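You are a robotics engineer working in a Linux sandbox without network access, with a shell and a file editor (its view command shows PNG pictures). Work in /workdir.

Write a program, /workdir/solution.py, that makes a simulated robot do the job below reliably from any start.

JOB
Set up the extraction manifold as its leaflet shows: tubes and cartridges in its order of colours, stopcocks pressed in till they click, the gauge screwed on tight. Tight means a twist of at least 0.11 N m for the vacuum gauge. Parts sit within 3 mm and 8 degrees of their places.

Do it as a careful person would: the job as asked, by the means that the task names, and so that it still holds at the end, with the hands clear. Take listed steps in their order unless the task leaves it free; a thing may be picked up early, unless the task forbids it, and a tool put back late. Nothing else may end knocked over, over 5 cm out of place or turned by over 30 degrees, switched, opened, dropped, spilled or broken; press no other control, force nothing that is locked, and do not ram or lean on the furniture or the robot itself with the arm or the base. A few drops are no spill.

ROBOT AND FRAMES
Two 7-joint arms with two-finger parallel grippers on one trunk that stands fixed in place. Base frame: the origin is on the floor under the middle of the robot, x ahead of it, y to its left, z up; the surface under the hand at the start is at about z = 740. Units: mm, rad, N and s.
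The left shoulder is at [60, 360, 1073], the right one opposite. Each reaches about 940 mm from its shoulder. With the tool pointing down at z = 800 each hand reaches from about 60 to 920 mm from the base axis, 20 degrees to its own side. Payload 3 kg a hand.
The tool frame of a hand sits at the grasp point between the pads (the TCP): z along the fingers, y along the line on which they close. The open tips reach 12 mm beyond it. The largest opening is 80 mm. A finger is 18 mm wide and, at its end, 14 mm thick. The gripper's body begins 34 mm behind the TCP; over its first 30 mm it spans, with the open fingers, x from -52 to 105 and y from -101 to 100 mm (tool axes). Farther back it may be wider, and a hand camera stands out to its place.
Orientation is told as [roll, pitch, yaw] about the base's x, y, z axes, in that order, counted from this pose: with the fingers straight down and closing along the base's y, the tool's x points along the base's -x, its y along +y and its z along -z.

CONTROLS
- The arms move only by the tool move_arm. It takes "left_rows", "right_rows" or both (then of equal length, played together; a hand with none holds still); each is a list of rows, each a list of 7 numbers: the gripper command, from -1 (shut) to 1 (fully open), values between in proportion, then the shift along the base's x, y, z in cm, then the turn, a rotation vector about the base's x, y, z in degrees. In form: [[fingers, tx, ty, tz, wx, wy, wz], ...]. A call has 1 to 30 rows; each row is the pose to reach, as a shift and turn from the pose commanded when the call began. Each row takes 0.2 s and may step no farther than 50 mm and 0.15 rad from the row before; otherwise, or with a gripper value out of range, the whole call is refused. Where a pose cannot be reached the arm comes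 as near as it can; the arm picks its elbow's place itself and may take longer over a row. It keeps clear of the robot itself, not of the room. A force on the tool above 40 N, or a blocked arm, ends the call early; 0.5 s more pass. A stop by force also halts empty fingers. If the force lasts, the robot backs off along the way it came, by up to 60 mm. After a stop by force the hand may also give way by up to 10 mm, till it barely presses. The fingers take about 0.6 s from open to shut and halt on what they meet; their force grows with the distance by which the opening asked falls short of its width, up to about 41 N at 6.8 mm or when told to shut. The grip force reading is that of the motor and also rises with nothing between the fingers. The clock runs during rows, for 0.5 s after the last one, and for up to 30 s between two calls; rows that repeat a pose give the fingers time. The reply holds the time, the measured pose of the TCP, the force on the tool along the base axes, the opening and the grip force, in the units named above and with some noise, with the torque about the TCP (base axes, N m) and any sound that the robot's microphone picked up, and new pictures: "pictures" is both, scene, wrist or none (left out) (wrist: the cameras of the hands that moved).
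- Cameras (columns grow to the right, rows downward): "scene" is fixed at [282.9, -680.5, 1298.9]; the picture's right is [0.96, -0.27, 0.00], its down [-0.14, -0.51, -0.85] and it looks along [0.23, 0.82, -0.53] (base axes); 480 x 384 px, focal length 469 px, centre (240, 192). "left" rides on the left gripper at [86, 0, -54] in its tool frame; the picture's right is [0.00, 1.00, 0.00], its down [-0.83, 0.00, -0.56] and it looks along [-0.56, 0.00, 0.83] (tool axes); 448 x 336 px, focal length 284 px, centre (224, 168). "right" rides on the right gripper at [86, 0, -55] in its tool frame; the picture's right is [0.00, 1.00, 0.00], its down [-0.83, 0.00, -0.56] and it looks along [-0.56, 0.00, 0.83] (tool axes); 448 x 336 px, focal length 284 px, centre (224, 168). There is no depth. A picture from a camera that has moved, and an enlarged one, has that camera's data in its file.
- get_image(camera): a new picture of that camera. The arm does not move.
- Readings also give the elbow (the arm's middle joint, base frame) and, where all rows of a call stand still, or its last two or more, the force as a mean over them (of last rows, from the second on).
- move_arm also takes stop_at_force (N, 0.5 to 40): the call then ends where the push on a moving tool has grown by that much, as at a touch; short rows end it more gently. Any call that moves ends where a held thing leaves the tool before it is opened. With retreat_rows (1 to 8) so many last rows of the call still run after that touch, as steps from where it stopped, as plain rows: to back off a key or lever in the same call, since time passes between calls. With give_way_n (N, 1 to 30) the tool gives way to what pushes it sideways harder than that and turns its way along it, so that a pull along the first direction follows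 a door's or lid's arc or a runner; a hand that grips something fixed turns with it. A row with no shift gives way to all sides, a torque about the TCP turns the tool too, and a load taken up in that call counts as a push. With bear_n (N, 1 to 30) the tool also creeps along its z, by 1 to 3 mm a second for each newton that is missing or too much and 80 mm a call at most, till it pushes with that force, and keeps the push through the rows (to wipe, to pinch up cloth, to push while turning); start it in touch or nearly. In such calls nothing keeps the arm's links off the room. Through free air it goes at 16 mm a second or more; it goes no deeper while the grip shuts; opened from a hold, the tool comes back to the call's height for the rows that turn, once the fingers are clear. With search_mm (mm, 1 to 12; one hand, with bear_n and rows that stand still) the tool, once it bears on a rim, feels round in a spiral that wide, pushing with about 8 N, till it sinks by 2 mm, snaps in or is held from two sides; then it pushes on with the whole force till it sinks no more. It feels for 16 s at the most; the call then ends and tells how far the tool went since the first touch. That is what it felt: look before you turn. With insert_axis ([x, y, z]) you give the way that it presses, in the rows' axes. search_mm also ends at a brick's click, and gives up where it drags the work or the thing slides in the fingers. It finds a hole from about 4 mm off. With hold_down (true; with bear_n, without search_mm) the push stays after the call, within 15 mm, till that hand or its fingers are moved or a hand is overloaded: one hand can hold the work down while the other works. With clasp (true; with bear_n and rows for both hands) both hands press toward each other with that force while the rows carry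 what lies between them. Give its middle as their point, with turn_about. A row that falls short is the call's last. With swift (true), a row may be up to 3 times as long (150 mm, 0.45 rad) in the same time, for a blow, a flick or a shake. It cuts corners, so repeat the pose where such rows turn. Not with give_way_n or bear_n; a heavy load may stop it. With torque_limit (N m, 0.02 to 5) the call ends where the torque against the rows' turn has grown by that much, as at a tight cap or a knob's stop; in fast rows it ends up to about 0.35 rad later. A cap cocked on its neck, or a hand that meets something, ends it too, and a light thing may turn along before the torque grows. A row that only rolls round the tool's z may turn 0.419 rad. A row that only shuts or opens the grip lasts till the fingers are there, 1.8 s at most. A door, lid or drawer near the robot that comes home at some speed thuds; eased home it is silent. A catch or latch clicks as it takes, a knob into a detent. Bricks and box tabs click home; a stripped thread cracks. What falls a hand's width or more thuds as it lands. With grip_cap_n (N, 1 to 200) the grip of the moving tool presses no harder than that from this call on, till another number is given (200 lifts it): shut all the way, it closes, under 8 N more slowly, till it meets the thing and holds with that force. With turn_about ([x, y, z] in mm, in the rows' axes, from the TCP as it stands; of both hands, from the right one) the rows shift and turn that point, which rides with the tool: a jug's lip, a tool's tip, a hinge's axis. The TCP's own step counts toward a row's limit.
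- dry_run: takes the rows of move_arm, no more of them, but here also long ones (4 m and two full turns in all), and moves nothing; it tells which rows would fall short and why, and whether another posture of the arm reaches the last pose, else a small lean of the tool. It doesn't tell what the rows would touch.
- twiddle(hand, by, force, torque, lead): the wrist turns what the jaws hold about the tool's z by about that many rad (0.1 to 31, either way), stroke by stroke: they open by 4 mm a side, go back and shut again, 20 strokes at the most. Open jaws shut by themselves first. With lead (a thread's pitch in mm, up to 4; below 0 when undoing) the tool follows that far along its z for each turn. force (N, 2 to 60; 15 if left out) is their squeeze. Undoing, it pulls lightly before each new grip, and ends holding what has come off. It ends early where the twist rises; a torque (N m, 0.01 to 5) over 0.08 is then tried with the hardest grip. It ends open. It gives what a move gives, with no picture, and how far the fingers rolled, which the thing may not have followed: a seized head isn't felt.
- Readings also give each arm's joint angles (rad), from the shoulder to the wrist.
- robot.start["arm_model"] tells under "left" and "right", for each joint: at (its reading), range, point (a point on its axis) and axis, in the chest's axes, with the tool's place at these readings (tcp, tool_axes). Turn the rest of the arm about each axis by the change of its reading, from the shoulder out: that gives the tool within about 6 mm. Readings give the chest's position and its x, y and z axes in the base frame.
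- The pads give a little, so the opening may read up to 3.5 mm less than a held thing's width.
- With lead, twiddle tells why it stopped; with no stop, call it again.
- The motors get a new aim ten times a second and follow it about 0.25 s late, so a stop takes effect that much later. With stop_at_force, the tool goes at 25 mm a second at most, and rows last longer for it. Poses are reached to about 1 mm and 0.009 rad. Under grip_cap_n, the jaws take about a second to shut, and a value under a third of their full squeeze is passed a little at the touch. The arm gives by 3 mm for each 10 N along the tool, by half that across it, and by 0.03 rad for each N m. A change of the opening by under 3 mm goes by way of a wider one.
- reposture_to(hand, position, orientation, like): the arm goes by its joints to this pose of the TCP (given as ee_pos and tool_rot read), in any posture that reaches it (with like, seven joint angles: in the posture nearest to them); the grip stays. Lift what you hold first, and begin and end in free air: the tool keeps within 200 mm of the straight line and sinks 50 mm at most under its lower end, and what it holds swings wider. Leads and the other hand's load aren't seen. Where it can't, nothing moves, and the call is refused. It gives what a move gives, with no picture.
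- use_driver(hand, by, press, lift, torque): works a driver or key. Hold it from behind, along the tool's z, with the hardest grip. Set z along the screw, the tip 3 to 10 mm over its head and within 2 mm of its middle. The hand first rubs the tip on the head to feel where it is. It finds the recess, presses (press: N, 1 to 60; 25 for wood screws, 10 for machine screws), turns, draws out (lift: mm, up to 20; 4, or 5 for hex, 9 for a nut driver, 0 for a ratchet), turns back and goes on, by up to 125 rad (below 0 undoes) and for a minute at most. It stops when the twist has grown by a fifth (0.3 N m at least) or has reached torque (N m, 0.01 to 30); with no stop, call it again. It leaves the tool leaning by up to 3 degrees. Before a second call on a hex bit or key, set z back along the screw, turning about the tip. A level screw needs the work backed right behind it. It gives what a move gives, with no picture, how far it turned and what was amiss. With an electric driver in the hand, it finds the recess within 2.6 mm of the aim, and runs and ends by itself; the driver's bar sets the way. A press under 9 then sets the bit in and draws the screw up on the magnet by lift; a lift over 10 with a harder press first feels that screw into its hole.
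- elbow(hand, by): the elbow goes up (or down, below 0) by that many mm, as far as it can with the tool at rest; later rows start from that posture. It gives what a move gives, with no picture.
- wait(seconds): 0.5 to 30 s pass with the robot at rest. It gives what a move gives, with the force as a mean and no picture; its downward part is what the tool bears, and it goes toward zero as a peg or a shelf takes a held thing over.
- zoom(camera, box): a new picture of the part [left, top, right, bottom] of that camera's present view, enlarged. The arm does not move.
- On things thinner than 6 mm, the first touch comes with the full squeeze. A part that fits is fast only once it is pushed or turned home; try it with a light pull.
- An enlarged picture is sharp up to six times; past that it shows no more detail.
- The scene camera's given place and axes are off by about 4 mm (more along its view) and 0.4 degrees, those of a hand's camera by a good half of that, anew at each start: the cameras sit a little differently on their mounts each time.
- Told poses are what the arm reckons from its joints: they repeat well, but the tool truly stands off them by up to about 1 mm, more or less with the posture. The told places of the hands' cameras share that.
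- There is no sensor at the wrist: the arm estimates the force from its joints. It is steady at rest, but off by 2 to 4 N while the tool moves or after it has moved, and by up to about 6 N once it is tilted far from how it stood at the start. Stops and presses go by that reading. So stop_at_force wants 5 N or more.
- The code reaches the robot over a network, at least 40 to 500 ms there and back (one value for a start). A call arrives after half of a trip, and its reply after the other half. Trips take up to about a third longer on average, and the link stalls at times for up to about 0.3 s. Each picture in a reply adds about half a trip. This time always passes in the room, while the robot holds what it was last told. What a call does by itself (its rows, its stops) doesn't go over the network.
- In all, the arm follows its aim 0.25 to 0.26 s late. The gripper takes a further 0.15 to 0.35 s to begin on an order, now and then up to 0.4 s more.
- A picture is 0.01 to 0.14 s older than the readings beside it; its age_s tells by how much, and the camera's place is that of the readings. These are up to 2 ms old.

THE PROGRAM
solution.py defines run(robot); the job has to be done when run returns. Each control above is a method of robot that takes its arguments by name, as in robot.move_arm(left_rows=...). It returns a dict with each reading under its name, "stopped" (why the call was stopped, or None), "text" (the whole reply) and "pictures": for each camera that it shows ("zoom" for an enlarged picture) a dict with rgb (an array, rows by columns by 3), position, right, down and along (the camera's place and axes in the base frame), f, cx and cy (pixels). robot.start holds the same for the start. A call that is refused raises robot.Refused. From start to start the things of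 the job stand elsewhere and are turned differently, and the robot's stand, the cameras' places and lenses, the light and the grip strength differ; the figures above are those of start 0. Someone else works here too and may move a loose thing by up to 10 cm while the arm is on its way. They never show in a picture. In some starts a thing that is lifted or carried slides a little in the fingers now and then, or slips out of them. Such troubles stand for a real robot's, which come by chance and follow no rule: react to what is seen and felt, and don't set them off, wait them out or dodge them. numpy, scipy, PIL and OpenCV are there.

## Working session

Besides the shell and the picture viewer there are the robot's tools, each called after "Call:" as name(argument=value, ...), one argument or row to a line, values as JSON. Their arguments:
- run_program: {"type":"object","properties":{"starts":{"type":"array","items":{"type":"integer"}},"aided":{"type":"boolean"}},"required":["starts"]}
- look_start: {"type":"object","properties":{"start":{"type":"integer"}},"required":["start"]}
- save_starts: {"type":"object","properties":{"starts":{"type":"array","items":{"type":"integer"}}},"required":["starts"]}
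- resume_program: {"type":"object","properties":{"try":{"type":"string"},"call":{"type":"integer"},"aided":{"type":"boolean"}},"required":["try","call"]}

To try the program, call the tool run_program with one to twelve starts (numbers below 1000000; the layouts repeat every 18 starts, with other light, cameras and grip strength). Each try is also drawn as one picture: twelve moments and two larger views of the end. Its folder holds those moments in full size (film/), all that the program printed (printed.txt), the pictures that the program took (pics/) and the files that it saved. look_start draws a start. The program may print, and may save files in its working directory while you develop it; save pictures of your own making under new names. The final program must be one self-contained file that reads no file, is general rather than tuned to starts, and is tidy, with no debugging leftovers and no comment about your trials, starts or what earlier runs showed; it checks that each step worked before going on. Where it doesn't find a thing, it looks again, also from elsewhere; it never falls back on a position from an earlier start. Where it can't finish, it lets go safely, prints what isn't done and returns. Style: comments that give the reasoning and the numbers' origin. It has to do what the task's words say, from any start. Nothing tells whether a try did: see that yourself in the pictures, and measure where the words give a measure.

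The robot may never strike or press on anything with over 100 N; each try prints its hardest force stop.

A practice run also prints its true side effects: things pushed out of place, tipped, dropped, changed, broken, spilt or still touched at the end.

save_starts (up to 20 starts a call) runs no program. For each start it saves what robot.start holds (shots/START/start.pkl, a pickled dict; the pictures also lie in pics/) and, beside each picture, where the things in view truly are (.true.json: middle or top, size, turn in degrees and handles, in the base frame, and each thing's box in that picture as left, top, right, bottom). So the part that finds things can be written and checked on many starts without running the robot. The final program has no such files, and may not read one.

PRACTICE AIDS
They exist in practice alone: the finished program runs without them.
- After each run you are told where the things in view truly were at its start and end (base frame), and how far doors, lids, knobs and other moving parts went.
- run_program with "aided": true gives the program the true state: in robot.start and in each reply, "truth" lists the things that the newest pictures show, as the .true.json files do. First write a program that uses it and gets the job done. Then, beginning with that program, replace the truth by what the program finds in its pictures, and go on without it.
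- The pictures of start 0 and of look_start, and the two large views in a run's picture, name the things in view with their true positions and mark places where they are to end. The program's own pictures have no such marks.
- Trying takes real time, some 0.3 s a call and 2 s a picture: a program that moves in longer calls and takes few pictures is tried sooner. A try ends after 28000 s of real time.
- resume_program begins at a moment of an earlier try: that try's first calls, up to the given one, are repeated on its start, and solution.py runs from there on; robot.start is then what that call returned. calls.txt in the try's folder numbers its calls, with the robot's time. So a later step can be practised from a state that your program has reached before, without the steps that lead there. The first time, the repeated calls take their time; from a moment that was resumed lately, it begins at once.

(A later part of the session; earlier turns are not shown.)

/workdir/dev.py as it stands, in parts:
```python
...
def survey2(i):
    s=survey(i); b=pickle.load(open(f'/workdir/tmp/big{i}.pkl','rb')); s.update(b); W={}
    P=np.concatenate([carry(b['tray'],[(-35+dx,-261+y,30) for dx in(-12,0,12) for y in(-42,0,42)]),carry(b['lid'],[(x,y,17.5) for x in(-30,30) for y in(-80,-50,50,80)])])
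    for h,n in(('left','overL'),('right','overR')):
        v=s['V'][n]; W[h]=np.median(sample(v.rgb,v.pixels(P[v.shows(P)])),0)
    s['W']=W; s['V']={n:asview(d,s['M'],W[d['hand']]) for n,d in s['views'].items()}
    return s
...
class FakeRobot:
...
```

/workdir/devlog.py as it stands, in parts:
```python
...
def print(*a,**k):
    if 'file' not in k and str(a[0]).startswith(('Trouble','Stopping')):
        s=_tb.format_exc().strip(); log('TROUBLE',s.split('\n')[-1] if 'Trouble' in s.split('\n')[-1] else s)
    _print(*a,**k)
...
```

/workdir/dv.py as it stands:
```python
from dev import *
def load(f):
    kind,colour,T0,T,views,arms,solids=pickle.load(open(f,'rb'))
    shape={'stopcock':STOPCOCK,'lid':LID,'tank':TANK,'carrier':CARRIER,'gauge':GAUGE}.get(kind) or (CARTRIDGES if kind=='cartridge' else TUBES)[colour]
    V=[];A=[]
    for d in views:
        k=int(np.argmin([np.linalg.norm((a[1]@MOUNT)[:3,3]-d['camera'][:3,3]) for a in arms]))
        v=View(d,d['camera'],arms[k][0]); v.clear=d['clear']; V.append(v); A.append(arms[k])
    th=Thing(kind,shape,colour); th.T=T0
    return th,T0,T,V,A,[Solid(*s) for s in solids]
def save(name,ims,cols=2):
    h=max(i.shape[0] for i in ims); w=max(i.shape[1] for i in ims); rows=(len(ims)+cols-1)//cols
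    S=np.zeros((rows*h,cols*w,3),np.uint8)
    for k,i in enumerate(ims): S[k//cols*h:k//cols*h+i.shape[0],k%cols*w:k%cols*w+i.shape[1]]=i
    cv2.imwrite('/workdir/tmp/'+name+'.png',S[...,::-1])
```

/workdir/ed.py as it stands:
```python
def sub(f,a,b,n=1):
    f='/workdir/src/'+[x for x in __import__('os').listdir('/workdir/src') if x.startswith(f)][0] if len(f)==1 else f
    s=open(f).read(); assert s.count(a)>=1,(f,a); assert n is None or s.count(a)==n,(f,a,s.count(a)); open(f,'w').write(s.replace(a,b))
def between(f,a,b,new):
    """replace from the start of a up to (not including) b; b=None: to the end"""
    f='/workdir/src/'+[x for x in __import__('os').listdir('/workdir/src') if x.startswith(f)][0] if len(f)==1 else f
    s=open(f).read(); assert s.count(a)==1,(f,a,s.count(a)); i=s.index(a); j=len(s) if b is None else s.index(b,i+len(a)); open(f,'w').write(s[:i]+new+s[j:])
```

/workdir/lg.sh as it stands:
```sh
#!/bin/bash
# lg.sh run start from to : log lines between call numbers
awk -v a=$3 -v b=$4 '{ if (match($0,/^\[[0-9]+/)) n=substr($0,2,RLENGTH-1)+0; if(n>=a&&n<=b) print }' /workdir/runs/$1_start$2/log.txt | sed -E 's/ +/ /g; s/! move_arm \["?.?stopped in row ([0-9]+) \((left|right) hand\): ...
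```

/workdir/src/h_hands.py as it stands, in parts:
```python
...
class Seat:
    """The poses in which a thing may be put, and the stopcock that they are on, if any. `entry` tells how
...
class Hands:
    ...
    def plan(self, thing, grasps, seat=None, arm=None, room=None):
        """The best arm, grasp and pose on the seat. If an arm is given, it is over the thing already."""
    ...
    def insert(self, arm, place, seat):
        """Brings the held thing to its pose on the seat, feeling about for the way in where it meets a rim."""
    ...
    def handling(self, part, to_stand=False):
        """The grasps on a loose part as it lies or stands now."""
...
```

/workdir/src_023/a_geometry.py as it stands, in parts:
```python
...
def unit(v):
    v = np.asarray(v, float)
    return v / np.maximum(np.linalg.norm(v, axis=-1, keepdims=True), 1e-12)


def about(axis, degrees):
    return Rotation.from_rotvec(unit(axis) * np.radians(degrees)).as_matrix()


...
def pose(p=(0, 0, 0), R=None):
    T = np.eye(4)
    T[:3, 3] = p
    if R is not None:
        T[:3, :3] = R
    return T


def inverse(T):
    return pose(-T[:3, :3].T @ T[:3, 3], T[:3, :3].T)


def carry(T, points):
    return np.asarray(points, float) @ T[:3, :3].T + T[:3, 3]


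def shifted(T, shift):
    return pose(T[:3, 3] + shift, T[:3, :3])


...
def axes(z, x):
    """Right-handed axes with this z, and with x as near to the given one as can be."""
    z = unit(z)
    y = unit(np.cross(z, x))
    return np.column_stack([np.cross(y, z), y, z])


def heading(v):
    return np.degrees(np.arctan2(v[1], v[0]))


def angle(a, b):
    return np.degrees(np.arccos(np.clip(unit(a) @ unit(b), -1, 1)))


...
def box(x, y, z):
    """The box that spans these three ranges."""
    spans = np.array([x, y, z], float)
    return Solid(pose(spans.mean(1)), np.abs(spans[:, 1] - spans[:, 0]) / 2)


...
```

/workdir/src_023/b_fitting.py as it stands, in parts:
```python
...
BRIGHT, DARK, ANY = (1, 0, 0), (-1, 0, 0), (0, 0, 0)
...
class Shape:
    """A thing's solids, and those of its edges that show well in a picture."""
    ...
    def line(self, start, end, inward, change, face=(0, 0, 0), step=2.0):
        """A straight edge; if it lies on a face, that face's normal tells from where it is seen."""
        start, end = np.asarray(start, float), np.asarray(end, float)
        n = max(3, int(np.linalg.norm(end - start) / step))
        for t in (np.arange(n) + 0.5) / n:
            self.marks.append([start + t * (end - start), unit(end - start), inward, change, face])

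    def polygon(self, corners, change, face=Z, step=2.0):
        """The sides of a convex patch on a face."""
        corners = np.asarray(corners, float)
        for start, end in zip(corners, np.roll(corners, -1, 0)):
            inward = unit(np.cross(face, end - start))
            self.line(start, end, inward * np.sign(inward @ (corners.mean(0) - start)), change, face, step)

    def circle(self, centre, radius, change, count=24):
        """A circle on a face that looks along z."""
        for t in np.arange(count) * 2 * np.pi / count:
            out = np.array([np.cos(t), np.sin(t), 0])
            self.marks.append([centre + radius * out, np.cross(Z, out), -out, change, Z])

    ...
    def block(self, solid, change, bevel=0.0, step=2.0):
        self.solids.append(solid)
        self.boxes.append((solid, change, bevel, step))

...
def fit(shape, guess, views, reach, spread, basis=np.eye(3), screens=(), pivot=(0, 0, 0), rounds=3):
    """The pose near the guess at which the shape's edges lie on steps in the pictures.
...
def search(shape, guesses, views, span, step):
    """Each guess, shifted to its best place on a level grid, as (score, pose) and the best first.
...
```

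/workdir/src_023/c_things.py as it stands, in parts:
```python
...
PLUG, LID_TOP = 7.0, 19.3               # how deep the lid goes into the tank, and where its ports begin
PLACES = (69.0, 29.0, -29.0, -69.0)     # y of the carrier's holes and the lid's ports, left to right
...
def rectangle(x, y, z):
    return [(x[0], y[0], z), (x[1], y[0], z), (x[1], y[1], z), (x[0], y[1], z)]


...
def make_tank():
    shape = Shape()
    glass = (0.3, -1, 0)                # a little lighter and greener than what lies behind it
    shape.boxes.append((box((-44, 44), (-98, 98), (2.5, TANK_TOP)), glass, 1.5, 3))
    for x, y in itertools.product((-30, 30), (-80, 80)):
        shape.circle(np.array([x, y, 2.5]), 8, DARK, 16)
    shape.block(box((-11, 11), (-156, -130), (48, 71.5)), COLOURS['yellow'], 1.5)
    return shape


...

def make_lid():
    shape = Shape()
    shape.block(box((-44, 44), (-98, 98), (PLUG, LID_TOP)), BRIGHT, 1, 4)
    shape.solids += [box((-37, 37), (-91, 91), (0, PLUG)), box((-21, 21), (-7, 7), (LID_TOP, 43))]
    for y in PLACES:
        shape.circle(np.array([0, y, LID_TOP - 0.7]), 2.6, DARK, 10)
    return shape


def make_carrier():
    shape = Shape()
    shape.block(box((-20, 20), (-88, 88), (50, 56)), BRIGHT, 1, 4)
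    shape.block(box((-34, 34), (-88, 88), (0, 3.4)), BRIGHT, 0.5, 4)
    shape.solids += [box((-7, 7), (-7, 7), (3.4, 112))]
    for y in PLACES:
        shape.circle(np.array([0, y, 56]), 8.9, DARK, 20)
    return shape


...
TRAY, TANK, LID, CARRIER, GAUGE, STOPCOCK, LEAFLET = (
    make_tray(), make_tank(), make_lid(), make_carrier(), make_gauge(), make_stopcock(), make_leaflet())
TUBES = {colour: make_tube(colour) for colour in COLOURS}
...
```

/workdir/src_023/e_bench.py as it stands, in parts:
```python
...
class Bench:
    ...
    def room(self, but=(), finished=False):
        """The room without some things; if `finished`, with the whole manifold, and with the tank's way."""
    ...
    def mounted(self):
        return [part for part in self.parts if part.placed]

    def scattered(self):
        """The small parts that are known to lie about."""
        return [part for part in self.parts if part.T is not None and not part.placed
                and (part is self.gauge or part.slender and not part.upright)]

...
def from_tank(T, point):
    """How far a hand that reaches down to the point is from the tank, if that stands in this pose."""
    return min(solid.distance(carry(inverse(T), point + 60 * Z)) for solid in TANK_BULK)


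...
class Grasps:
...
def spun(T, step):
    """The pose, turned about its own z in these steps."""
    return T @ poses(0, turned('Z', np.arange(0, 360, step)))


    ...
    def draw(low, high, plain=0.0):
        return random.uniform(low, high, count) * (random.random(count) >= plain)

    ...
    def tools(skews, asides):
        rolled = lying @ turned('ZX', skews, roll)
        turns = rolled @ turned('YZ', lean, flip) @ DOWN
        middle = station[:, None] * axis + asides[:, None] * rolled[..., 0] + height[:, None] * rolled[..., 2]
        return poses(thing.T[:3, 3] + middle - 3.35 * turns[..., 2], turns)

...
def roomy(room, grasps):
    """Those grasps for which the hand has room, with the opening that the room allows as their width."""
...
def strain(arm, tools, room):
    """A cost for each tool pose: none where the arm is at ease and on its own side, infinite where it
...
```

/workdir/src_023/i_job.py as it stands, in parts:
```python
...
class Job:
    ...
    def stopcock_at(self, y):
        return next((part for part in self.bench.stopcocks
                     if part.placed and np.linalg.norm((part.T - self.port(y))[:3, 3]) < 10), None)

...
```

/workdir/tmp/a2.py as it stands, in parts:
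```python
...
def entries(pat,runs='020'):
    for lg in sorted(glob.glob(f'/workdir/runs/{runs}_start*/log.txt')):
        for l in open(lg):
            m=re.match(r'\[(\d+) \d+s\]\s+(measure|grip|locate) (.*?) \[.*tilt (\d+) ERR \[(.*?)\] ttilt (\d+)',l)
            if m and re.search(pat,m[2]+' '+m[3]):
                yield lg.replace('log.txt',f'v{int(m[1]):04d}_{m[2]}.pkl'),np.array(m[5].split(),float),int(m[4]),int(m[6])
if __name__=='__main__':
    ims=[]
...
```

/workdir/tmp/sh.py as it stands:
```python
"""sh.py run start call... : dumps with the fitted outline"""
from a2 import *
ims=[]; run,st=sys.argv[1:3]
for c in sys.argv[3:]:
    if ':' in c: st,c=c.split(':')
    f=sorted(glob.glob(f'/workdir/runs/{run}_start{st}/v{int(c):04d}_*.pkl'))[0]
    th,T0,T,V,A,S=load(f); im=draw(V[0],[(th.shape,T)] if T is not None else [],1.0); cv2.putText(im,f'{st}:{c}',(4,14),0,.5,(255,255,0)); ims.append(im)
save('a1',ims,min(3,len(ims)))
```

View /workdir/tmp/a1.png

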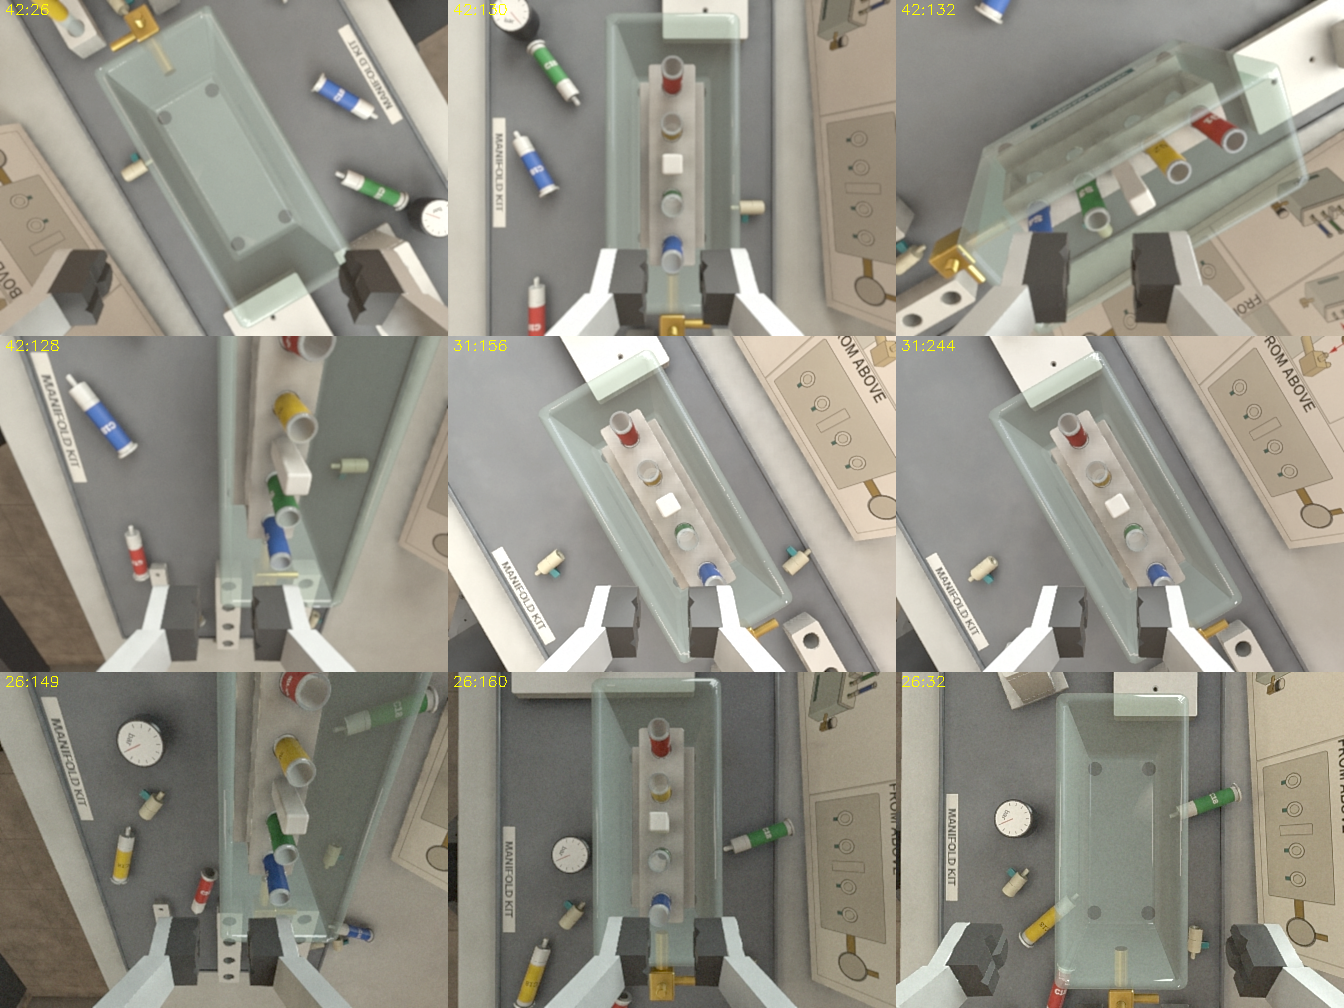

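```bash
cd /workdir/tmp && cat > t31.py <<'E'
from a2 import *
def tankset():
    out=[]
    for lg in sorted(glob.glob('/workdir/runs/02[0-3]_start*/log.txt')):
        sunk=False
        for l in open(lg):
            if 'STEP stand_tube' in l or '022' in lg: sunk=True
            m=re.match(r'\[(\d+) \d+s\]\s+measure tank \[(.*?)\].*tilt (\d+) ERR \[(.*?)\] ttilt (\d+) dyaw (\S+)',l)
            if m:
                f=lg.replace('log.txt',f'v{int(m[1]):04d}_measure.pkl'); err=np.array(m[4].split(),float)
                if np.abs(err).max()>30 or m[5]!='0' or m[3]!='0': continue
                th,T0,T,V,A,S=load(f)
                if th.kind!='tank': continue
                c=carry(T,(0,-29,66))-err; R=about(Z,heading(T[:3,1])-90-float(m[6])); Tt=pose(c-R@(0,-29,66),R); Tt[2,3]=746
                out.append((f[14:-12],Tt,V,S,sunk,T0))
    return out
def mk(glass,inner,rim=None):
    shape=Shape()
    shape.boxes.append((box((-44, 44), (-98, 98), (2.5, TANK_TOP)), glass, 1.5, 3))
    if inner: shape.polygon(rectangle((-37.5,37.5),(-91.5,91.5),TANK_TOP),tuple(-x for x in inner),step=4)
    for x, y in itertools.product((-30, 30), (-80, 80)): shape.circle(np.array([x, y, 2.5]), 8, DARK, 16)
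    shape.block(box((-11, 11), (-156, -130), (48, 71.5)), COLOURS['yellow'], 1.5)
    return shape
if __name__=='__main__':
    D=tankset(); print(len(D)); pickle.dump([(d[0],d[1],d[4]) for d in D],open('tankset.pkl','wb'))
    rnd=np.random.default_rng(0); D=D[::2]
    for name,sh in (('old',TANK),('x2',mk((.6,-2,0),None)),('x3',mk((.5,-3,0),None)),('x3b',mk((1,-3,-.5),None)),('x2in',mk((.6,-2,0),(1,-1,0)))):
        good=[];bad=[];E=[]
        for f,Tt,V,S,sunk,T0 in D:
            g=shifted(Tt,(rnd.uniform(-3,3),rnd.uniform(-3,3),0)); T,q=fit(sh,g,V,4,LEVEL,screens=S); good.append(q); E.append((T-Tt)[:2,3])
            T,q=fit(sh,shifted(Tt,(22*rnd.choice([-1,1]),25*rnd.choice([-1,1]),0)),V,4,LEVEL,screens=S); bad.append(q)
        E=np.abs(E); print(name,'good',np.percentile(good,[0,10,50]).round(2),'bad',np.percentile(bad,[50,90,100]).round(2),'err',np.percentile(E,[50,90,100],axis=0).round(1).T.tolist())
E
time python t31.py
```

```text
140
old good [0.12 0.18 0.29] bad [0.04 0.09 0.32] err [[0.5, 1.9, 2.9], [0.8, 2.0, 3.7]]
x2 good [0.17 0.27 0.4 ] bad [0.07 0.16 0.37] err [[0.5, 1.9, 5.1], [0.8, 2.0, 3.7]]
x3 good [0.23 0.31 0.44] bad [0.07 0.14 0.32] err [[0.5, 1.6, 3.2], [0.6, 1.9, 6.1]]
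x3b good [0.23 0.31 0.44] bad [0.09 0.18 0.28] err [[0.6, 1.9, 3.1], [0.8, 2.2, 3.6]]
x2in good [0.16 0.26 0.37] bad [0.06 0.13 0.27] err [[0.5, 1.6, 2.3], [0.7, 2.4, 6.9]]
real	0m17.635s
user	0m16.986s
sys	0m0.696s
```

```bash
cd /workdir/tmp && cat > st.py <<'E'
import sys; sys.path.insert(0,'/workdir')
from dv import *
def job_at(run,st,n):
    s=pickle.load(open(f'/workdir/runs/{run}_start{st}/state{n:04d}.pkl','rb'))[0]
    job=Job(FakeRobot(pickle.load(open(f'/workdir/shots/{st%18}/start.pkl','rb')))); b=job.bench
    for t,x in zip([b.tray,b.leaflet,b.tank,*b.parts],s['things']): t.T,t.last,t.placed=x
    b.order,b.home,job.hands.seed=s['order'],s['home'],s['seed']; b.berth=b.home
    return job,b
E
cat > t32.py <<'E'
from st import *
job,b=job_at('023',39,111); h=job.hands
bare=[b.tank,b.lid,*b.mounted(),*b.scattered()]; later,bare=b.room(bare,True),b.room(bare)
for p in b.scattered():
    print(p.name,carry(inverse(b.home),p.middle).round(),round(heading(p.T[:3,2])),round(from_tank(b.home,p.middle)),[round(h.plan(p,h.handling(p,s),room=r).cost,1) for r in(later,bare) for s in(True,False)])
job,b=job_at('023',39,425); h=job.hands; p=b.cartridges[0]
sc=job.stopcock_at(69); seat=Seat(spun(sc.T@pose(25*Z),15),9.8,force=14,socket=sc)
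for seed in range(4):
    h.seed=seed; room=b.room([p]); g=h.handling(p,True); r=roomy(room,g); pl=h.plan(p,g,seat); g2=roomy(room,h.handling(p))
    print(seed,len(g),len(r),r.costs[:3].round(1),round(pl.cost,1),len(g2),g2.costs[:3].round(1),[strain(a,g2.tools[:3],room).round(1) for a in job.mover.arms])
E
python t32.py
```

```text
stopcock [-222.  -82.   -0.] 64 178 [inf, np.float64(8.3), inf, np.float64(8.3)]
stopcock [ 134. -348.    1.] -86 222 [inf, np.float64(4.6), inf, np.float64(4.6)]
stopcock [ -89. -335.    7.] -105 195 [np.float64(6.9), np.float64(7.3), np.float64(6.9), np.float64(7.3)]
stopcock [ -85. -386.    1.] -93 242 [np.float64(2.2), np.float64(3.2), np.float64(2.2), np.float64(3.2)]
red cartridge [  12. -204.   10.] -111 48 [np.float64(10.2), np.float64(8.2), np.float64(10.2), np.float64(7.4)]
yellow cartridge [-156. -386.    2.] 172 272 [np.float64(13.4), np.float64(3.3), np.float64(13.4), np.float64(3.3)]
green cartridge [-258. -367.    3.] 129 325 [np.float64(11.4), np.float64(6.6), np.float64(11.4), np.float64(6.6)]
blue cartridge [ 123. -403.    3.] 94 269 [np.float64(1.9), np.float64(2.2), np.float64(1.9), np.float64(2.2)]
gauge [-144.  -30.   -0.] 55 100 [np.float64(4.2), np.float64(4.2), np.float64(4.2), np.float64(4.2)]
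0 1153 3 [ 8.9  9.6 10. ] 10.5 1 [7.2] [array([1.]), array([2.5])]
1 1150 3 [ 8.6 10.2 10.6] 9.5 0 [] [array([], dtype=float64), array([], dtype=float64)]
2 1155 1 [8.2] 9.2 1 [10.] [array([1.1]), array([1.9])]
3 1153 2 [8.9 9.7] 10.8 1 [8.4] [array([0.9]), array([inf])]
```

```bash
cd /workdir/tmp && python sh.py 023 26 392 399 404 39:242 39:257 26:512
```

```text
(no output)
```

View /workdir/tmp/a1.png

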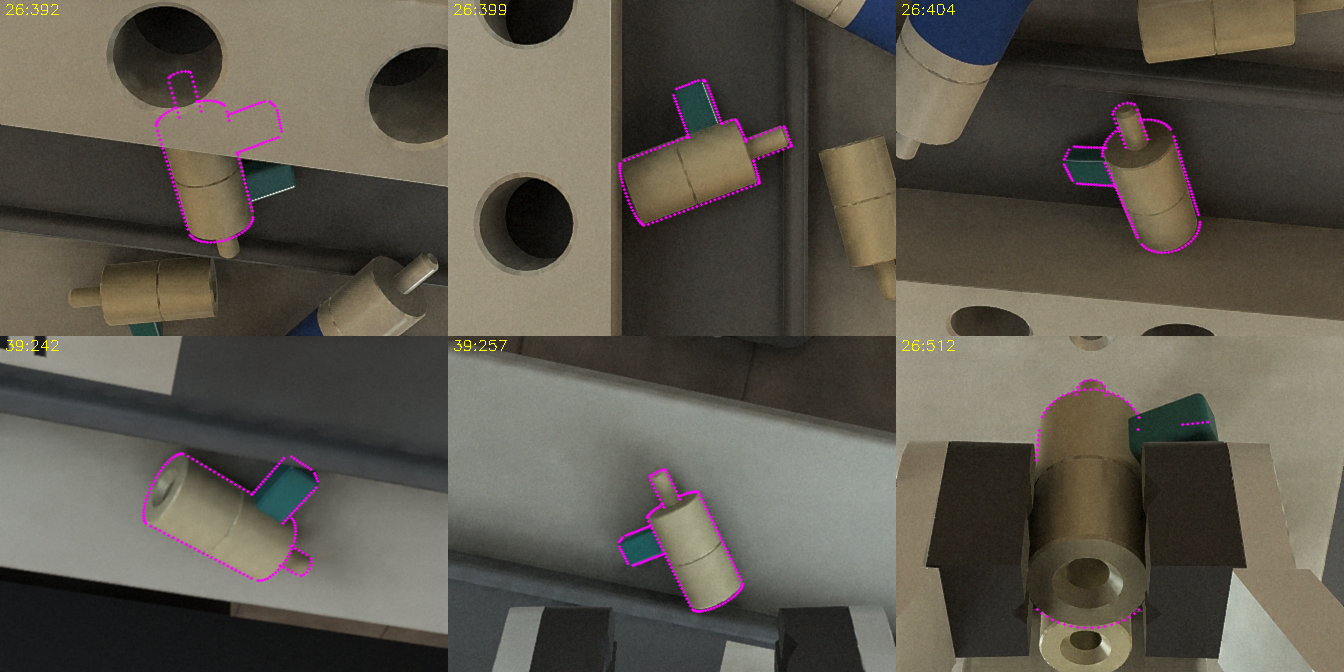

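```bash
cd /workdir && for f in runs/0[12]*/log.txt; do grep -B4 "slipped out" $f | grep -E "holds|slipped|left the tool" | sed -E "s/^/$(basename $(dirname $f)) /; s/ +/ /g; s/<run_path>.Trouble: //" | cut -c1-150; done | grep -v "left the tool" | head -50; echo; cat runs/02[013]*/log.txt | grep -c "holds"; cat runs/02[013]*/log.txt | grep "PICK" | awk '{print $NF}' | sort | uniq -c; echo; cat runs/02[013]*/log.txt | grep -E "^\[[0-9]+ [0-9]+s\] +grip " | python -c "
import sys,re
for l in sys.stdin:
    m=re.search(r'grip (.*?) \[(.*?)\] slid',l); s=[float(x) for x in m[2].split(',')]
    if s[1]-s[0]>0.04 and 'lid' not in m[1]: print(re.sub(' +',' ',l.strip())[:150])
" | head -40
```

```text
020_start12 [340 697s] holds right p[ 455.4 -396.8 803.6] z[-0.36 -0.08 -0.93] F[-0.4, -0.7, 0.6] gap 13.9 gf 42.1
020_start12 [341 702s] TROUBLE the yellow cartridge slipped out of the fingers
020_start12 [505 1029s] holds right p[ 678.7 -513.1 803.7] z[-0.02 0.69 -0.72] F[1.5, 1.1, 0.0] gap 13.9 gf 42.8
020_start12 [507 1032s] TROUBLE the red cartridge slipped out of the fingers
020_start12 [590 1179s] TROUBLE the gauge slipped out of the fingers
021_start21 [117 250s] TROUBLE the lid slipped out of the fingers
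021_start22 [245 608s] holds right p[ 489.6 -270.4 801.2] z[-0.06 0.64 -0.77] F[-1.0, 0.0, -1.2] gap 13.0 gf 0.0
021_start22 [247 610s] TROUBLE the stopcock slipped out of the fingers
021_start34 [518 1270s] holds right p[ 581.8 -525.4 803.9] z[ 0.06 0.47 -0.88] F[-4.4, 1.2, -0.2] gap 13.8 gf 38.0
021_start34 [519 1278s] TROUBLE the red cartridge slipped out of the fingers
023_start23 [597 1329s] TROUBLE the stopcock slipped out of the fingers
023_start40 [122 262s] holds left p[551.8 24.8 807.5] z[ 0.15 0.35 -0.93] F[0.0, -0.3, -2.0] gap 11.9 gf 0.2
023_start40 [123 265s] TROUBLE the stopcock slipped out of the fingers

361
     20 carrier
    100 cartridge
      7 gauge
     24 lid
    166 stopcock
     33 tank
     81 tube

[67 145s] grip red tube [0.74, 0.79] slid [-0.2 -0.2 0.3] [ 0. -0. 0.] at [ 610. -174. 842.] tilt 0 ERR [ 0.2 0.3 -0.4] ttilt 0
[103 202s] grip green tube [0.71, 0.76] slid [-0.3 0. 0.4] [ 0. -0. 0.] at [550. 78. 942.] tilt 0 ERR [-0.2 0.4 -0.5] ttilt 0
[54 117s] grip red tube [0.65, 0.75] slid [-1.6 -0.1 2.5] [ 0. -1. 0.] at [ 659. -273. 838.] tilt 1 ERR [ 0.1 1.2 -1.9] ttilt 0
[73 150s] grip yellow tube [0.84, 0.91] slid [-0.5 0.1 0.4] [ 0. -0. 0.] at [599. 38. 942.] tilt 0 ERR [-0.6 -0.2 -0.4] ttilt 0
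[89 181s] grip green tube [0.59, 0.78] slid [-2.2 -0.1 2.6] [ 0. -0. -0.] at [ 660. -318. 839.] tilt 0 ERR [ 0. -2.2 -2.3] ttilt 0
[109 217s] grip blue tube [0.62, 0.71] slid [-1.6 -0.1 2.1] [0. 0. 0.] at [599. -59. 940.] tilt 0 ERR [-0.2 1.8 -2.2] ttilt 0
[367 769s] grip stopcock [0.17, 0.23] slid [0. 0. 0.] [0. 0. 0.] at [615. -65. 922.] tilt 0 ERR [-0.3 0.8 -0.4] ttilt 0
[522 1066s] grip red cartridge [0.51, 0.61] slid [ 1. 0.1 -0.7] [-0. 3. 0.] at [608. 73. 967.] tilt 3 ERR [0.1 0.1 0.3] ttilt 2
[319 717s] grip green cartridge [0.5, 0.54] slid [ 1.5 -0.1 -0.4] [-0. 2. 0.] at [277. 33. 797.] tilt 97 ERR [-0.6 0.3 -3.7] ttilt 97
[89 167s] grip green tube [0.7, 0.74] slid [-0.5 -0.1 0.2] [-0. -0. -0.] at [ 610. -215. 841.] tilt 0 ERR [ 0.7 1.3 -0.2] ttilt 0
[91 170s] grip green tube [0.71, 0.75] slid [-0.3 -0.1 0.3] [ 0. -0. 0.] at [550. 79. 942.] tilt 0 ERR [-0.5 1.1 0.2] ttilt 1
[390 768s] grip yellow cartridge [0.47, 0.62] slid [ 2.8 -0.1 -2.1] [-0. 7. 0.] at [556. 137. 959.] tilt 8 ERR [ 0.4 -1.6 -0.4] ttilt 5
[511 995s] grip blue cartridge [0.46, 0.65] slid [ 1.2 0.1 -0.8] [-0. 1. -0.] at [557. 41. 959.] tilt 2 ERR [-0.1 0.4 0.2] ttilt 2
[162 280s] grip yellow tube [0.58, 0.62] slid [ 0.2 -0.1 -0.4] [ 0. 1. -0.] at [702. 140. 870.] tilt 2 ERR [ 0.9 3. -1.4] ttilt 7
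[151 302s] grip stopcock [0.35, 0.42] slid [-2. -0. 1.5] [0. 2. 0.] at [554. 45. 921.] tilt 2 ERR [-0.5 1.6 -0.3] ttilt 3
[184 362s] grip stopcock [0.16, 0.24] slid [0. 0. 0.] [0. 0. 0.] at [333. 78. 792.] tilt 88 ERR [1.6 1. 6.3] ttilt 77
[187 369s] grip stopcock [0.14, 0.2] slid [0. 0. 0.] [0. 0. 0.] at [545. 177. 920.] tilt 0 ERR [ 2.4 5.9 -1.6] ttilt 12
[166 347s] grip stopcock [0.52, 0.7] slid [-0.2 -0.1 -0.1] [ 1. -3. -25.] at [496. 86. 920.] tilt 3 ERR [ 0.4 -0. 0.1] ttilt 1
[367 818s] grip yellow cartridge [0.81, 0.9] slid [ 2.9 0.1 -2.4] [-0. -2. 0.] at [367. -52. 803.] tilt 86 ERR [0.7 0. 1.9] ttilt 88
[96 193s] grip green tube [0.59, 0.63] slid [-0.7 -0.1 1. ] [-0. 0. 0.] at [501. -18. 939.] tilt 0 ERR [-0.3 1.5 -1.3] ttilt 1
[512 1369s] grip stopcock [0.38, 0.44] slid [-0.9 0.1 -0.2] [ 1. -2. -9.] at [658. -10. 920.] tilt 2 ERR [-0.5 0.3 1.2] ttilt 1
[71 154s] grip yellow tube [0.53, 0.66] slid [-4.4 0.1 4.6] [-0. 3. 0.] at [501. 90. 936.] tilt 3 ERR [ 0.2 2.9 -5.1] ttilt 1
[88 183s] grip green tube [0.47, 0.51] slid [-0.5 -0.1 0.4] [0. 0. 0.] at [500. 29. 939.] tilt 1 ERR [ 0. 0.8 -1. ] ttilt 1
[41 85s] grip carrier [0.55, 0.61] slid [-12.8 -0.4 -0.6] [ 0. -7. 0.] at [598. 100. 934.] tilt 6 ERR [-0.5 1.1 -1.1] ttilt 7 dyaw 0.1
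[45 89s] grip carrier [0.53, 0.64] slid [-13.7 0.2 -3. ] [-0. -8. -0.] at [599. 101. 934.] tilt 8 ERR [ 0.1 0.9 -1.2] ttilt 8 dyaw 0.1
[49 93s] grip carrier [0.49, 0.63] slid [-7.5 -0.1 -2.9] [ 0. -5. 0.] at [599. 101. 939.] tilt 4 ERR [0.4 1. 0.4] ttilt 4 dyaw 0.0
[446 946s] grip blue cartridge [0.48, 0.84] slid [ 4. 0.1 -0.3] [-0. 3. 0.] at [ 585. -120. 802.] tilt 89 ERR [-0.9 1. 1.2] ttilt 88
```

```bash
cd /workdir && ./lg.sh 020 12 580 620 170 | grep -v "File\|\^\^" | head -24; echo; ./lg.sh 021 21 108 135 170 | head -20; ls runs/020_start12/*.pkl | tail -12 | xargs -n1 basename | tr '\n' ' '
```

```text
[583 1158s] measure blue cartridge [0.57] moved [-1.4 2.2 -1.2] [0. 0. -0.] at [609. -66. 944.] tilt 0 ERR [0.1 -0.3 0.4] ttilt 0
[583 1158s] STEP set_gauge state582 cpu 157 pics 118
[583 1158s] PICK gauge
[585 1168s] measure gauge [0.79] moved [0.9 1.2 0.2] [-0. 0. -0.] at [430. 170. 762.] tilt 0 ERR [0.7 0.3 -0.1] ttilt 0
[585 1168s] grasp gauge right cost 2.7 toolz [-0. -0. -1.] w 50 axis [0. -0. -1.] at [0. -0. 33.]
[590 1179s] ! move_arm ['stopped in row 4 (right hand): the held thing left the tool']
[590 1179s] TROUBLE the gauge slipped out of the fingers
[593 1183s] measure gauge [0.85] moved [-0.6 1.9 0.] [0. -0. -0.] at [430. 171. 762.] tilt 0 ERR [0.9 0.3 0.] ttilt 0
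[593 1183s] PICK gauge
[595 1192s] measure gauge [0.91] moved [-0.1 -0.7 0.1] [-0. 0. -0.] at [430. 171. 762.] tilt 0 ERR [0.8 -0.4 0.1] ttilt 0
[595 1192s] grasp gauge right cost 2.7 toolz [-0. -0. -1.] w 50 axis [0. -0. -1.] at [0. -0. 33.]
[600 1202s] holds right p[430.2 170.8 824.6] z[-0. -0.01 -1.] F[0.3, -1.7, -0.8] gap 38.9 gf 41.9
[601 1202s] grip gauge [0.96, 0.97] slid [-0.5 -0. -0.6] [0. 0. -0.] at [429. 170. 808.] tilt 0 ERR [1.3 0.5 0.1] ttilt 0
[603 1207s] grip gauge [0.96, 0.96] slid [-0. -0.1 0.1] [0. 0. -0.] at [611. -140. 857.] tilt 0 ERR [0.7 -0.3 0.7] ttilt 0
[605 1212s] touch 9
[605 1212s] lower gauge off [-0.5 -0.6 4.3] right p[610.4 -141.8 855.1] z[-0.01 0.01 -1.] F[1.7, -1.5, 0.9] gap 38.9 gf 41.9
[609 1216s] measure gauge [0.7] moved [-0.1 -0.3 0.2] [0. 0. 0.] at [610. -140. 838.] tilt 0 ERR [0.3 -0.4 -0.5] ttilt 0
[609 1216s] STEP tighten_gauge state608 cpu 169 pics 124
[613 1228s] ! twiddle ['fingers rolled: 0.698', 'strokes: 1']
[615 1237s] ! twiddle ['fingers rolled: 0.698', 'strokes: 1']
[617 1246s] ! twiddle ['fingers rolled: 0.698', 'strokes: 1']
[619 1254s] ! twiddle ['fingers rolled: 0.698', 'strokes: 1']

[109 224s] measure blue tube [0.8] moved [0. -0.2 0.] [-0. 0. -0.] at [500. -11. 810.] tilt 0 ERR [0.4 -0.4 -0.8] ttilt 0
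[109 224s] STEP close_lid state108 cpu 47 pics 35
[109 224s] PICK lid
[112 241s] measure lid [0.88] moved [-0.4 -1.4 -2.1] [0. 0. 0.] at [510. 297. 768.] tilt 0 ERR [0.3 -0.2 1.1] ttilt 0 dyaw 0.6
[112 241s] grasp lid left cost 3.4 toolz [0. 0.01 -1.] w 24 axis [-0. 0. -1.] at [-0. 0. 35.5]
[117 250s] TROUBLE the lid slipped out of the fingers
[118 251s] ! move_arm ['stopped in row 1 (left hand): the held thing left the tool']
[120 255s] measure lid [0.97] moved [-0.4 -1.2 2.] [-0. 0. 1.] at [511. 299. 770.] tilt 0 ERR [0.6 0.7 2.5] ttilt 0 dyaw 0.0
[120 255s] PICK lid
[122 262s] measure lid [0.89] moved [0.1 -1.3 -1.6] [1. -0. 0.] at [511. 297. 768.] tilt 0 ERR [0.6 -0.8 0.9] ttilt 0 dyaw 0.3
[122 262s] grasp lid left cost 3.5 toolz [-0. 0.01 -1.] w 24 axis [-0. 0. -1.] at [-0. 0. 35.5]
[127 270s] holds left p[510.1 297.4 826.8] z[0. 0. -1.] F[2.3, -1.5, -4.8] gap 13.9 gf 34.6
[128 270s] grip lid [0.76, 0.76] slid [0.2 -0. 0.1] [-0. 0. -0.] at [510. 297. 812.] tilt 0 ERR [0.1 -0.8 0.3] ttilt 0 dyaw 0.5 
[130 275s] grip lid [0.81, 0.81] slid [-0. -0. 0.1] [0. -0. 0.] at [501. 57. 912.] tilt 0 ERR [-0.5 -0.6 -0.] ttilt 0 dyaw -0.1 
[132 279s] lower lid off [0.2 -0.2 3.8] left p[500.7 57.8 908.2] z[0. -0. -1.] F[-2.8, -0.3, 5.5] gap 13.9 gf 34.1
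v0548_measure.pkl v0554_grip.pkl v0557_grip.pkl v0561_grip.pkl v0571_grip.pkl v0583_measure.pkl v0585_measure.pkl v0593_measure.pkl v0595_measure.pkl v0601_grip.pkl v0603_grip.pkl v0609_measure.pkl 
```

```bash
cd /workdir && python - <<'E'
from ed import *
sub('c',"""    glass = (0.3, -1, 0)                # a little lighter and greener than what lies behind it
""","""    glass = (0.5, -3, 0)                # a little lighter and greener than what lies behind it; faint, so tripled
""")
between('c',"def make_lid():","def make_carrier","""def make_lid():
    shape = Shape()
    shape.solids += [box((-44, 44), (-98, 98), (PLUG, LID_TOP)), box((-37, 37), (-91, 91), (0, PLUG)),
                     box((-21, 21), (-7, 7), (LID_TOP, 43))]
    shape.polygon(rectangle((-43.7, 43.7), (-97.7, 97.7), LID_TOP - 0.3), BRIGHT, step=4)
    corners = np.array(rectangle((-43.7, 43.7), (-97.7, 97.7), PLUG + 0.3))
    for start, end in zip(corners, np.roll(corners, -1, 0)):        # its sides are in shade, so no longer the lightest
        shape.line(start, end, Z, ANY, unit((start + end) * (1, 1, 0)), 6)
    for y in PLACES:
        shape.circle(np.array([0, y, LID_TOP - 0.3]), 2.8, DARK, 8)
    return shape


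""")
E
cd tmp && cat > t33.py <<'E'
from a2 import *
import importlib
old={}; exec(open('/workdir/src_023/a_geometry.py').read()+open('/workdir/src_023/b_fitting.py').read()+open('/workdir/src_023/c_things.py').read(),old)
OLD=old['LID']
res={'measure':[],'grip':[]}
ims=[]
for lg in sorted(glob.glob('/workdir/runs/02[0-3]_start*/log.txt')):
    n=0
    for l in open(lg):
        m=re.match(r'\[(\d+) \d+s\]\s+(measure|grip) lid \[(.*?)\].*tilt (\d+) ERR \[(.*?)\] ttilt (\d+) dyaw (\S+)',l)
        if not m: continue
        n+=1
        if n>7: break
        f=lg.replace('log.txt',f'v{int(m[1]):04d}_{m[2]}.pkl'); th,T0,T,V,A,S=load(f)
        if th.kind!='lid': continue
        c=carry(T,(0,0,21.5))-np.array(m[5].split(),float); row=[]
        for sh in (OLD,LID):
            if m[2]=='measure':
                sc,g=search(sh,[T0@pose(R=about(Z,t)) for t in range(-6,7,3)],V,8,2)[0]
                T2,q=fit(sh,g,V,4,LEVEL if T0[2,3]>860 else UNEVEN,screens=S)
            else:
                tool=A[0][1]; basis=axes(T0[:3,2],np.cross(tool[:3,1],T0[:3,2])); grip=inverse(tool)@T0
                F=[fit(sh,T0,V,r,(s,.4,s,.7,w,.7),basis,(),carry(inverse(grip),3.35*Z),4) for r,s,w in((2,1.5,3),(7,4,8))]
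                T2,q=F[F[1][1]>F[0][1]+.06]
            row+=[q,*(carry(T2,(0,0,21.5))-c),abs(angle(T2[:3,2],Z)-int(m[6]))]
        res[m[2]].append(row)
        if row[9]>2 or np.abs(row[6:9]).max()>2.5 or row[5]<.5: print(f[14:],np.round(row,1))
        if m[2]=='grip' and len(ims)<2 or m[2]=='measure' and len(ims)==2: ims.append(draw(V[0],[(LID,T2)]))
for k,r in res.items():
    r=np.array(r); print(k,len(r),'\n mean',r.mean(0).round(2),'\n std',r.std(0).round(2),'\n min share',r[:,[0,5]].min(0))
save('a1',ims,3)
E
python t33.py
```

```text
020_start0/v0163_grip.pkl [ 0.7 -1.4  0.8  0.   2.   0.5 -3.3  0.7  1.4  2.4]
020_start15/v0120_grip.pkl [ 0.9 -0.6 -0.4  2.   0.4  0.6 -3.2 -0.3  3.   9.2]
020_start15/v0122_grip.pkl [ 0.4 -1.3 -0.7  1.6  0.6  0.4 -1.1 -0.7  1.5  1.8]
021_start21/v0120_measure.pkl [1.  0.6 0.7 2.5 0.2 0.9 0.7 0.7 3.2 0.3]
023_start20/v0240_grip.pkl [ 0.9  1.5 -0.2  5.4  6.5  0.4  1.4 -0.2  5.5  6.5]
023_start20/v0244_grip.pkl [ 0.9  2.  -0.1  5.6  5.7  0.4  5.7 -0.1  2.4  3.4]
023_start20/v0248_grip.pkl [0.9 1.3 0.1 5.8 6.5 0.4 3.9 0.1 4.  6. ]
023_start23/v0211_grip.pkl [ 0.8  0.1  0.   0.3  0.3  0.5 -3.1 -0.   1.6  8.7]
023_start52/v0122_measure.pkl [ 0.9 -1.1 -0.5  1.   0.1  0.7 -2.6 -0.5  1.8  2.1]
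measure 35 
 mean [ 0.88 -0.08  0.13  0.86  0.35  0.8   0.05  0.18  1.1   0.31] 
 std [0.06 0.89 0.61 0.55 0.57 0.11 0.74 0.63 0.57 0.35] 
 min share [0.72 0.55]
grip 34 
 mean [ 0.78 -0.22  0.04  1.27  1.38  0.59 -0.38 -0.1   1.32  1.46] 
 std [0.16 0.98 0.65 1.7  2.19 0.09 1.68 0.43 1.21 2.39] 
 min share [0.3  0.39]
```

View /workdir/tmp/a1.png

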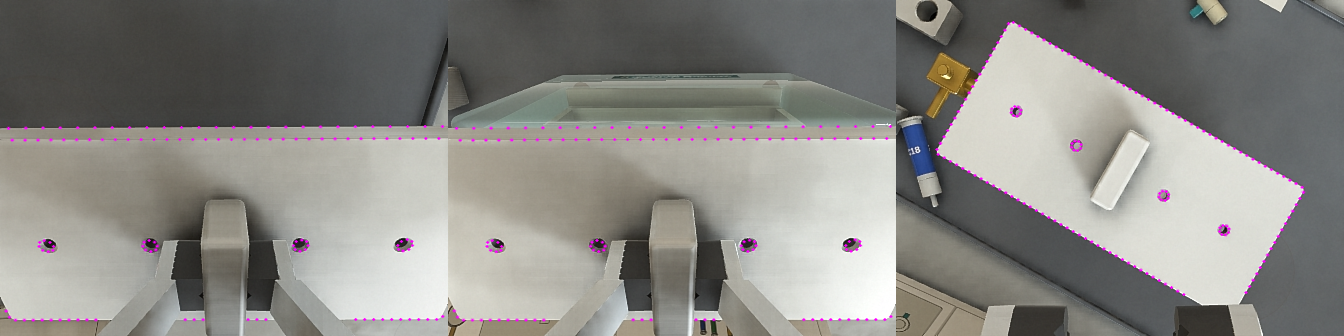

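```bash
cd /workdir && python - <<'E'
from ed import *
between('c',"def make_lid():","def make_carrier","""def make_lid(change):
    shape = Shape()
    shape.block(box((-44, 44), (-98, 98), (PLUG, LID_TOP)), change, 1, 4)
    shape.solids += [box((-37, 37), (-91, 91), (0, PLUG)), box((-21, 21), (-7, 7), (LID_TOP, 43))]
    return shape


""")
sub('c',"make_lid(), ","make_lid(ANY), ")
E
cd tmp && python t33.py; cat > t34.py <<'E'
from a2 import *
B=make_lid(BRIGHT)
for i in range(0,18,2):
    s=survey2(i); V=[s['V']['overL'],s['V']['overR']]; K=pose(s['kit']); out=[]
    for sh in (B,LID):
        hits=search(sh,[pose(carry(K,(-40,0,0)),about(Z,y)) for y in range(0,180,5)],V,(300,450),5)
        d=[np.linalg.norm((h[1]-s['lid'])[:2,3]) for h in hits]
        out+=[round(hits[0][0],2),round(d[0]),round(max([h[0] for h,x in zip(hits,d) if x>40]+[0]),2)]
    print(i,out)
E
python t34.py
```

```text
020_start2/v0218_grip.pkl [ 0.3 -0.3 -0.3  1.5  0.2  0.5 -0.6 -0.3  1.4  0.3]
021_start21/v0120_measure.pkl [1.  0.6 0.7 2.5 0.2 1.  0.6 0.7 2.5 0.2]
021_start25/v0118_measure.pkl [ 0.9 -0.1 -0.2  1.5  0.5  0.7  0.8  1.6  2.1  2.1]
023_start20/v0238_grip.pkl [0.8 0.7 1.8 4.2 7.1 0.8 0.7 1.8 4.2 7.1]
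023_start20/v0240_grip.pkl [ 0.9  1.5 -0.2  5.4  6.5  0.9  1.5 -0.2  5.4  6.5]
023_start20/v0244_grip.pkl [ 0.9  2.  -0.1  5.6  5.7  0.9  2.  -0.1  5.6  5.7]
023_start20/v0248_grip.pkl [0.9 1.3 0.1 5.8 6.5 0.9 1.3 0.1 5.8 6.5]
023_start23/v0131_measure.pkl [ 0.7 -3.9  0.7 -0.3  3.5  0.7 -3.7  1.5  0.1  3.8]
023_start52/v0188_grip.pkl [ 0.7 -0.7 -0.1  0.6  0.2  0.5  1.5 -0.2  5.1  6.4]
measure 35 
 mean [ 0.88 -0.08  0.13  0.86  0.35  0.88 -0.05  0.2   0.89  0.4 ] 
 std [0.06 0.89 0.61 0.55 0.57 0.07 0.88 0.69 0.56 0.68] 
 min share [0.72 0.69]
grip 34 
 mean [ 0.78 -0.22  0.04  1.27  1.38  0.81 -0.05 -0.04  1.25  1.32] 
 std [0.16 0.98 0.65 1.7  2.19 0.13 0.82 0.5  1.78 2.14] 
 min share [0.3 0.5]
0 [np.float64(0.86), 3, np.float64(0.4), np.float64(0.86), 3, np.float64(0.55)]
2 [np.float64(0.87), 2, np.float64(0.54), np.float64(0.87), 2, np.float64(0.64)]
4 [np.float64(0.85), 1, np.float64(0.4), np.float64(0.85), 1, np.float64(0.58)]
6 [np.float64(0.84), 1, np.float64(0.52), np.float64(0.84), 1, np.float64(0.58)]
8 [np.float64(0.79), 3, np.float64(0.41), np.float64(0.79), 3, np.float64(0.59)]
10 [np.float64(0.85), 1, np.float64(0.46), np.float64(0.85), 1, np.float64(0.55)]
12 [np.float64(0.82), 1, np.float64(0.5), np.float64(0.83), 1, np.float64(0.6)]
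14 [np.float64(0.8), 3, np.float64(0.43), np.float64(0.8), 3, np.float64(0.75)]
16 [np.float64(0.8), 2, np.float64(0.38), np.float64(0.81), 2, np.float64(0.55)]
```

```bash
cd /workdir && python - <<'E'
from ed import *
sub('c',"def make_lid(change):","def make_lid():")
sub('c',"(PLUG, LID_TOP)), change, 1, 4)","(PLUG, LID_TOP)), BRIGHT, 1, 4)")
sub('c',"make_lid(ANY), ","make_lid(), ")
E
./lg.sh 023 20 302 330 190 | grep -v "File\|\^\^"; ./lg.sh 023 23 128 141 190
```

```text
[302 672s] touch 7
[302 672s] lower lid off [0. 2.6 15.4] left p[534.6 105.7 913.2] z[0.28 0. -0.96] F[0.3, 0.2, 0.2] gap 13.9 gf 30.8
[303 673s] TROUBLE the lid does not go in
[307 683s] touch 6
[307 683s] lower lid off [0.4 0.4 8.1] left p[607.6 522.9 779.7] z[-0. 0.28 -0.96] F[0.4, 0.3, -1.5] gap 13.9 gf 30.8
[310 687s] PICK lid
[312 690s] measure lid [0.45] moved [5.1 -2.9 0.] [0. 0. 0.] at [613. 523. 771.] tilt 0 ERR [5.6 -0.7 10.2] ttilt 0 dyaw 0.2
[312 690s] grasp lid left cost 2.5 toolz [-0. -0.01 -1.] w 24 axis [-0. 0. -1.] at [-0. 0. 35.5]
[315 695s] touch 6
[318 699s] measure lid [0.48] moved [-1.8 1.1 -0.] [0. -0. -0.] at [611. 524. 771.] tilt 0 ERR [3.8 0.4 10.2] ttilt 0 dyaw 0.0
[318 699s] TROUBLE the fingers met something on their way down to the lid
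[319 701s] PICK lid
[321 704s] measure lid [0.45] moved [2.1 -0.9 0.] [0. 0. 0.] at [613. 523. 771.] tilt 0 ERR [5.9 -0.5 10.2] ttilt 0 dyaw 0.0
[321 704s] grasp lid left cost 2.5 toolz [-0. -0.01 -1.] w 24 axis [-0. 0. -1.] at [-0. 0. 35.5]
[324 710s] touch 6
[327 714s] measure lid [0.48] moved [-2. 1. -0.] [0. -0. 0.] at [611. 524. 771.] tilt 0 ERR [3.9 0.5 10.2] ttilt 0 dyaw 0.0
[327 714s] TROUBLE the fingers met something on their way down to the lid
[328 716s] PICK lid
[330 719s] measure lid [0.45] moved [2.1 -1.2 0.] [0. 0. 0.] at [613. 523. 771.] tilt 0 ERR [6. -0.7 10.2] ttilt 0 dyaw 0.1
[330 719s] grasp lid left cost 2.5 toolz [-0. -0.01 -1.] w 24 axis [-0. 0. -1.] at [-0. 0. 35.5]
[129 316s] locate green cartridge [0.67, 0.21] True p [400. 438. 756.] at [396. 427. 755.] tilt 87 ERR [0.7 0.4 -0.2] ttilt 88
[129 316s] STEP free None state128 cpu 83 pics 38
[129 316s] SHIFT lid
[129 316s] PICK lid
[131 352s] measure lid [0.34] moved [-1.6 0.2 0.1] [0. -0. 1.] at [533. 389. 767.] tilt 0 ERR [-1.8 0.7 0.3] ttilt 0 dyaw 1.4
[131 352s] grasp lid left cost 3.2 toolz [-0.26 -0.01 -0.97] w 24 axis [-0.26 0. -0.97] at [9.2 -0. 34.3]
[136 361s] holds left p[532.2 388.6 825.7] z[-0.26 -0.01 -0.96] F[1.4, -1.7, -1.9] gap 13.9 gf 37.5
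[138 368s] lower lid off [1. -0.1 0.3] left p[580.2 598.2 776.5] z[-0.12 -0.24 -0.96] F[-0.4, 0.2, -1.0] gap 13.9 gf 37.8
[141 373s] STEP drag None [560. 328. 746.] state141 cpu 116 pics 39
[141 373s] PICK tank
```

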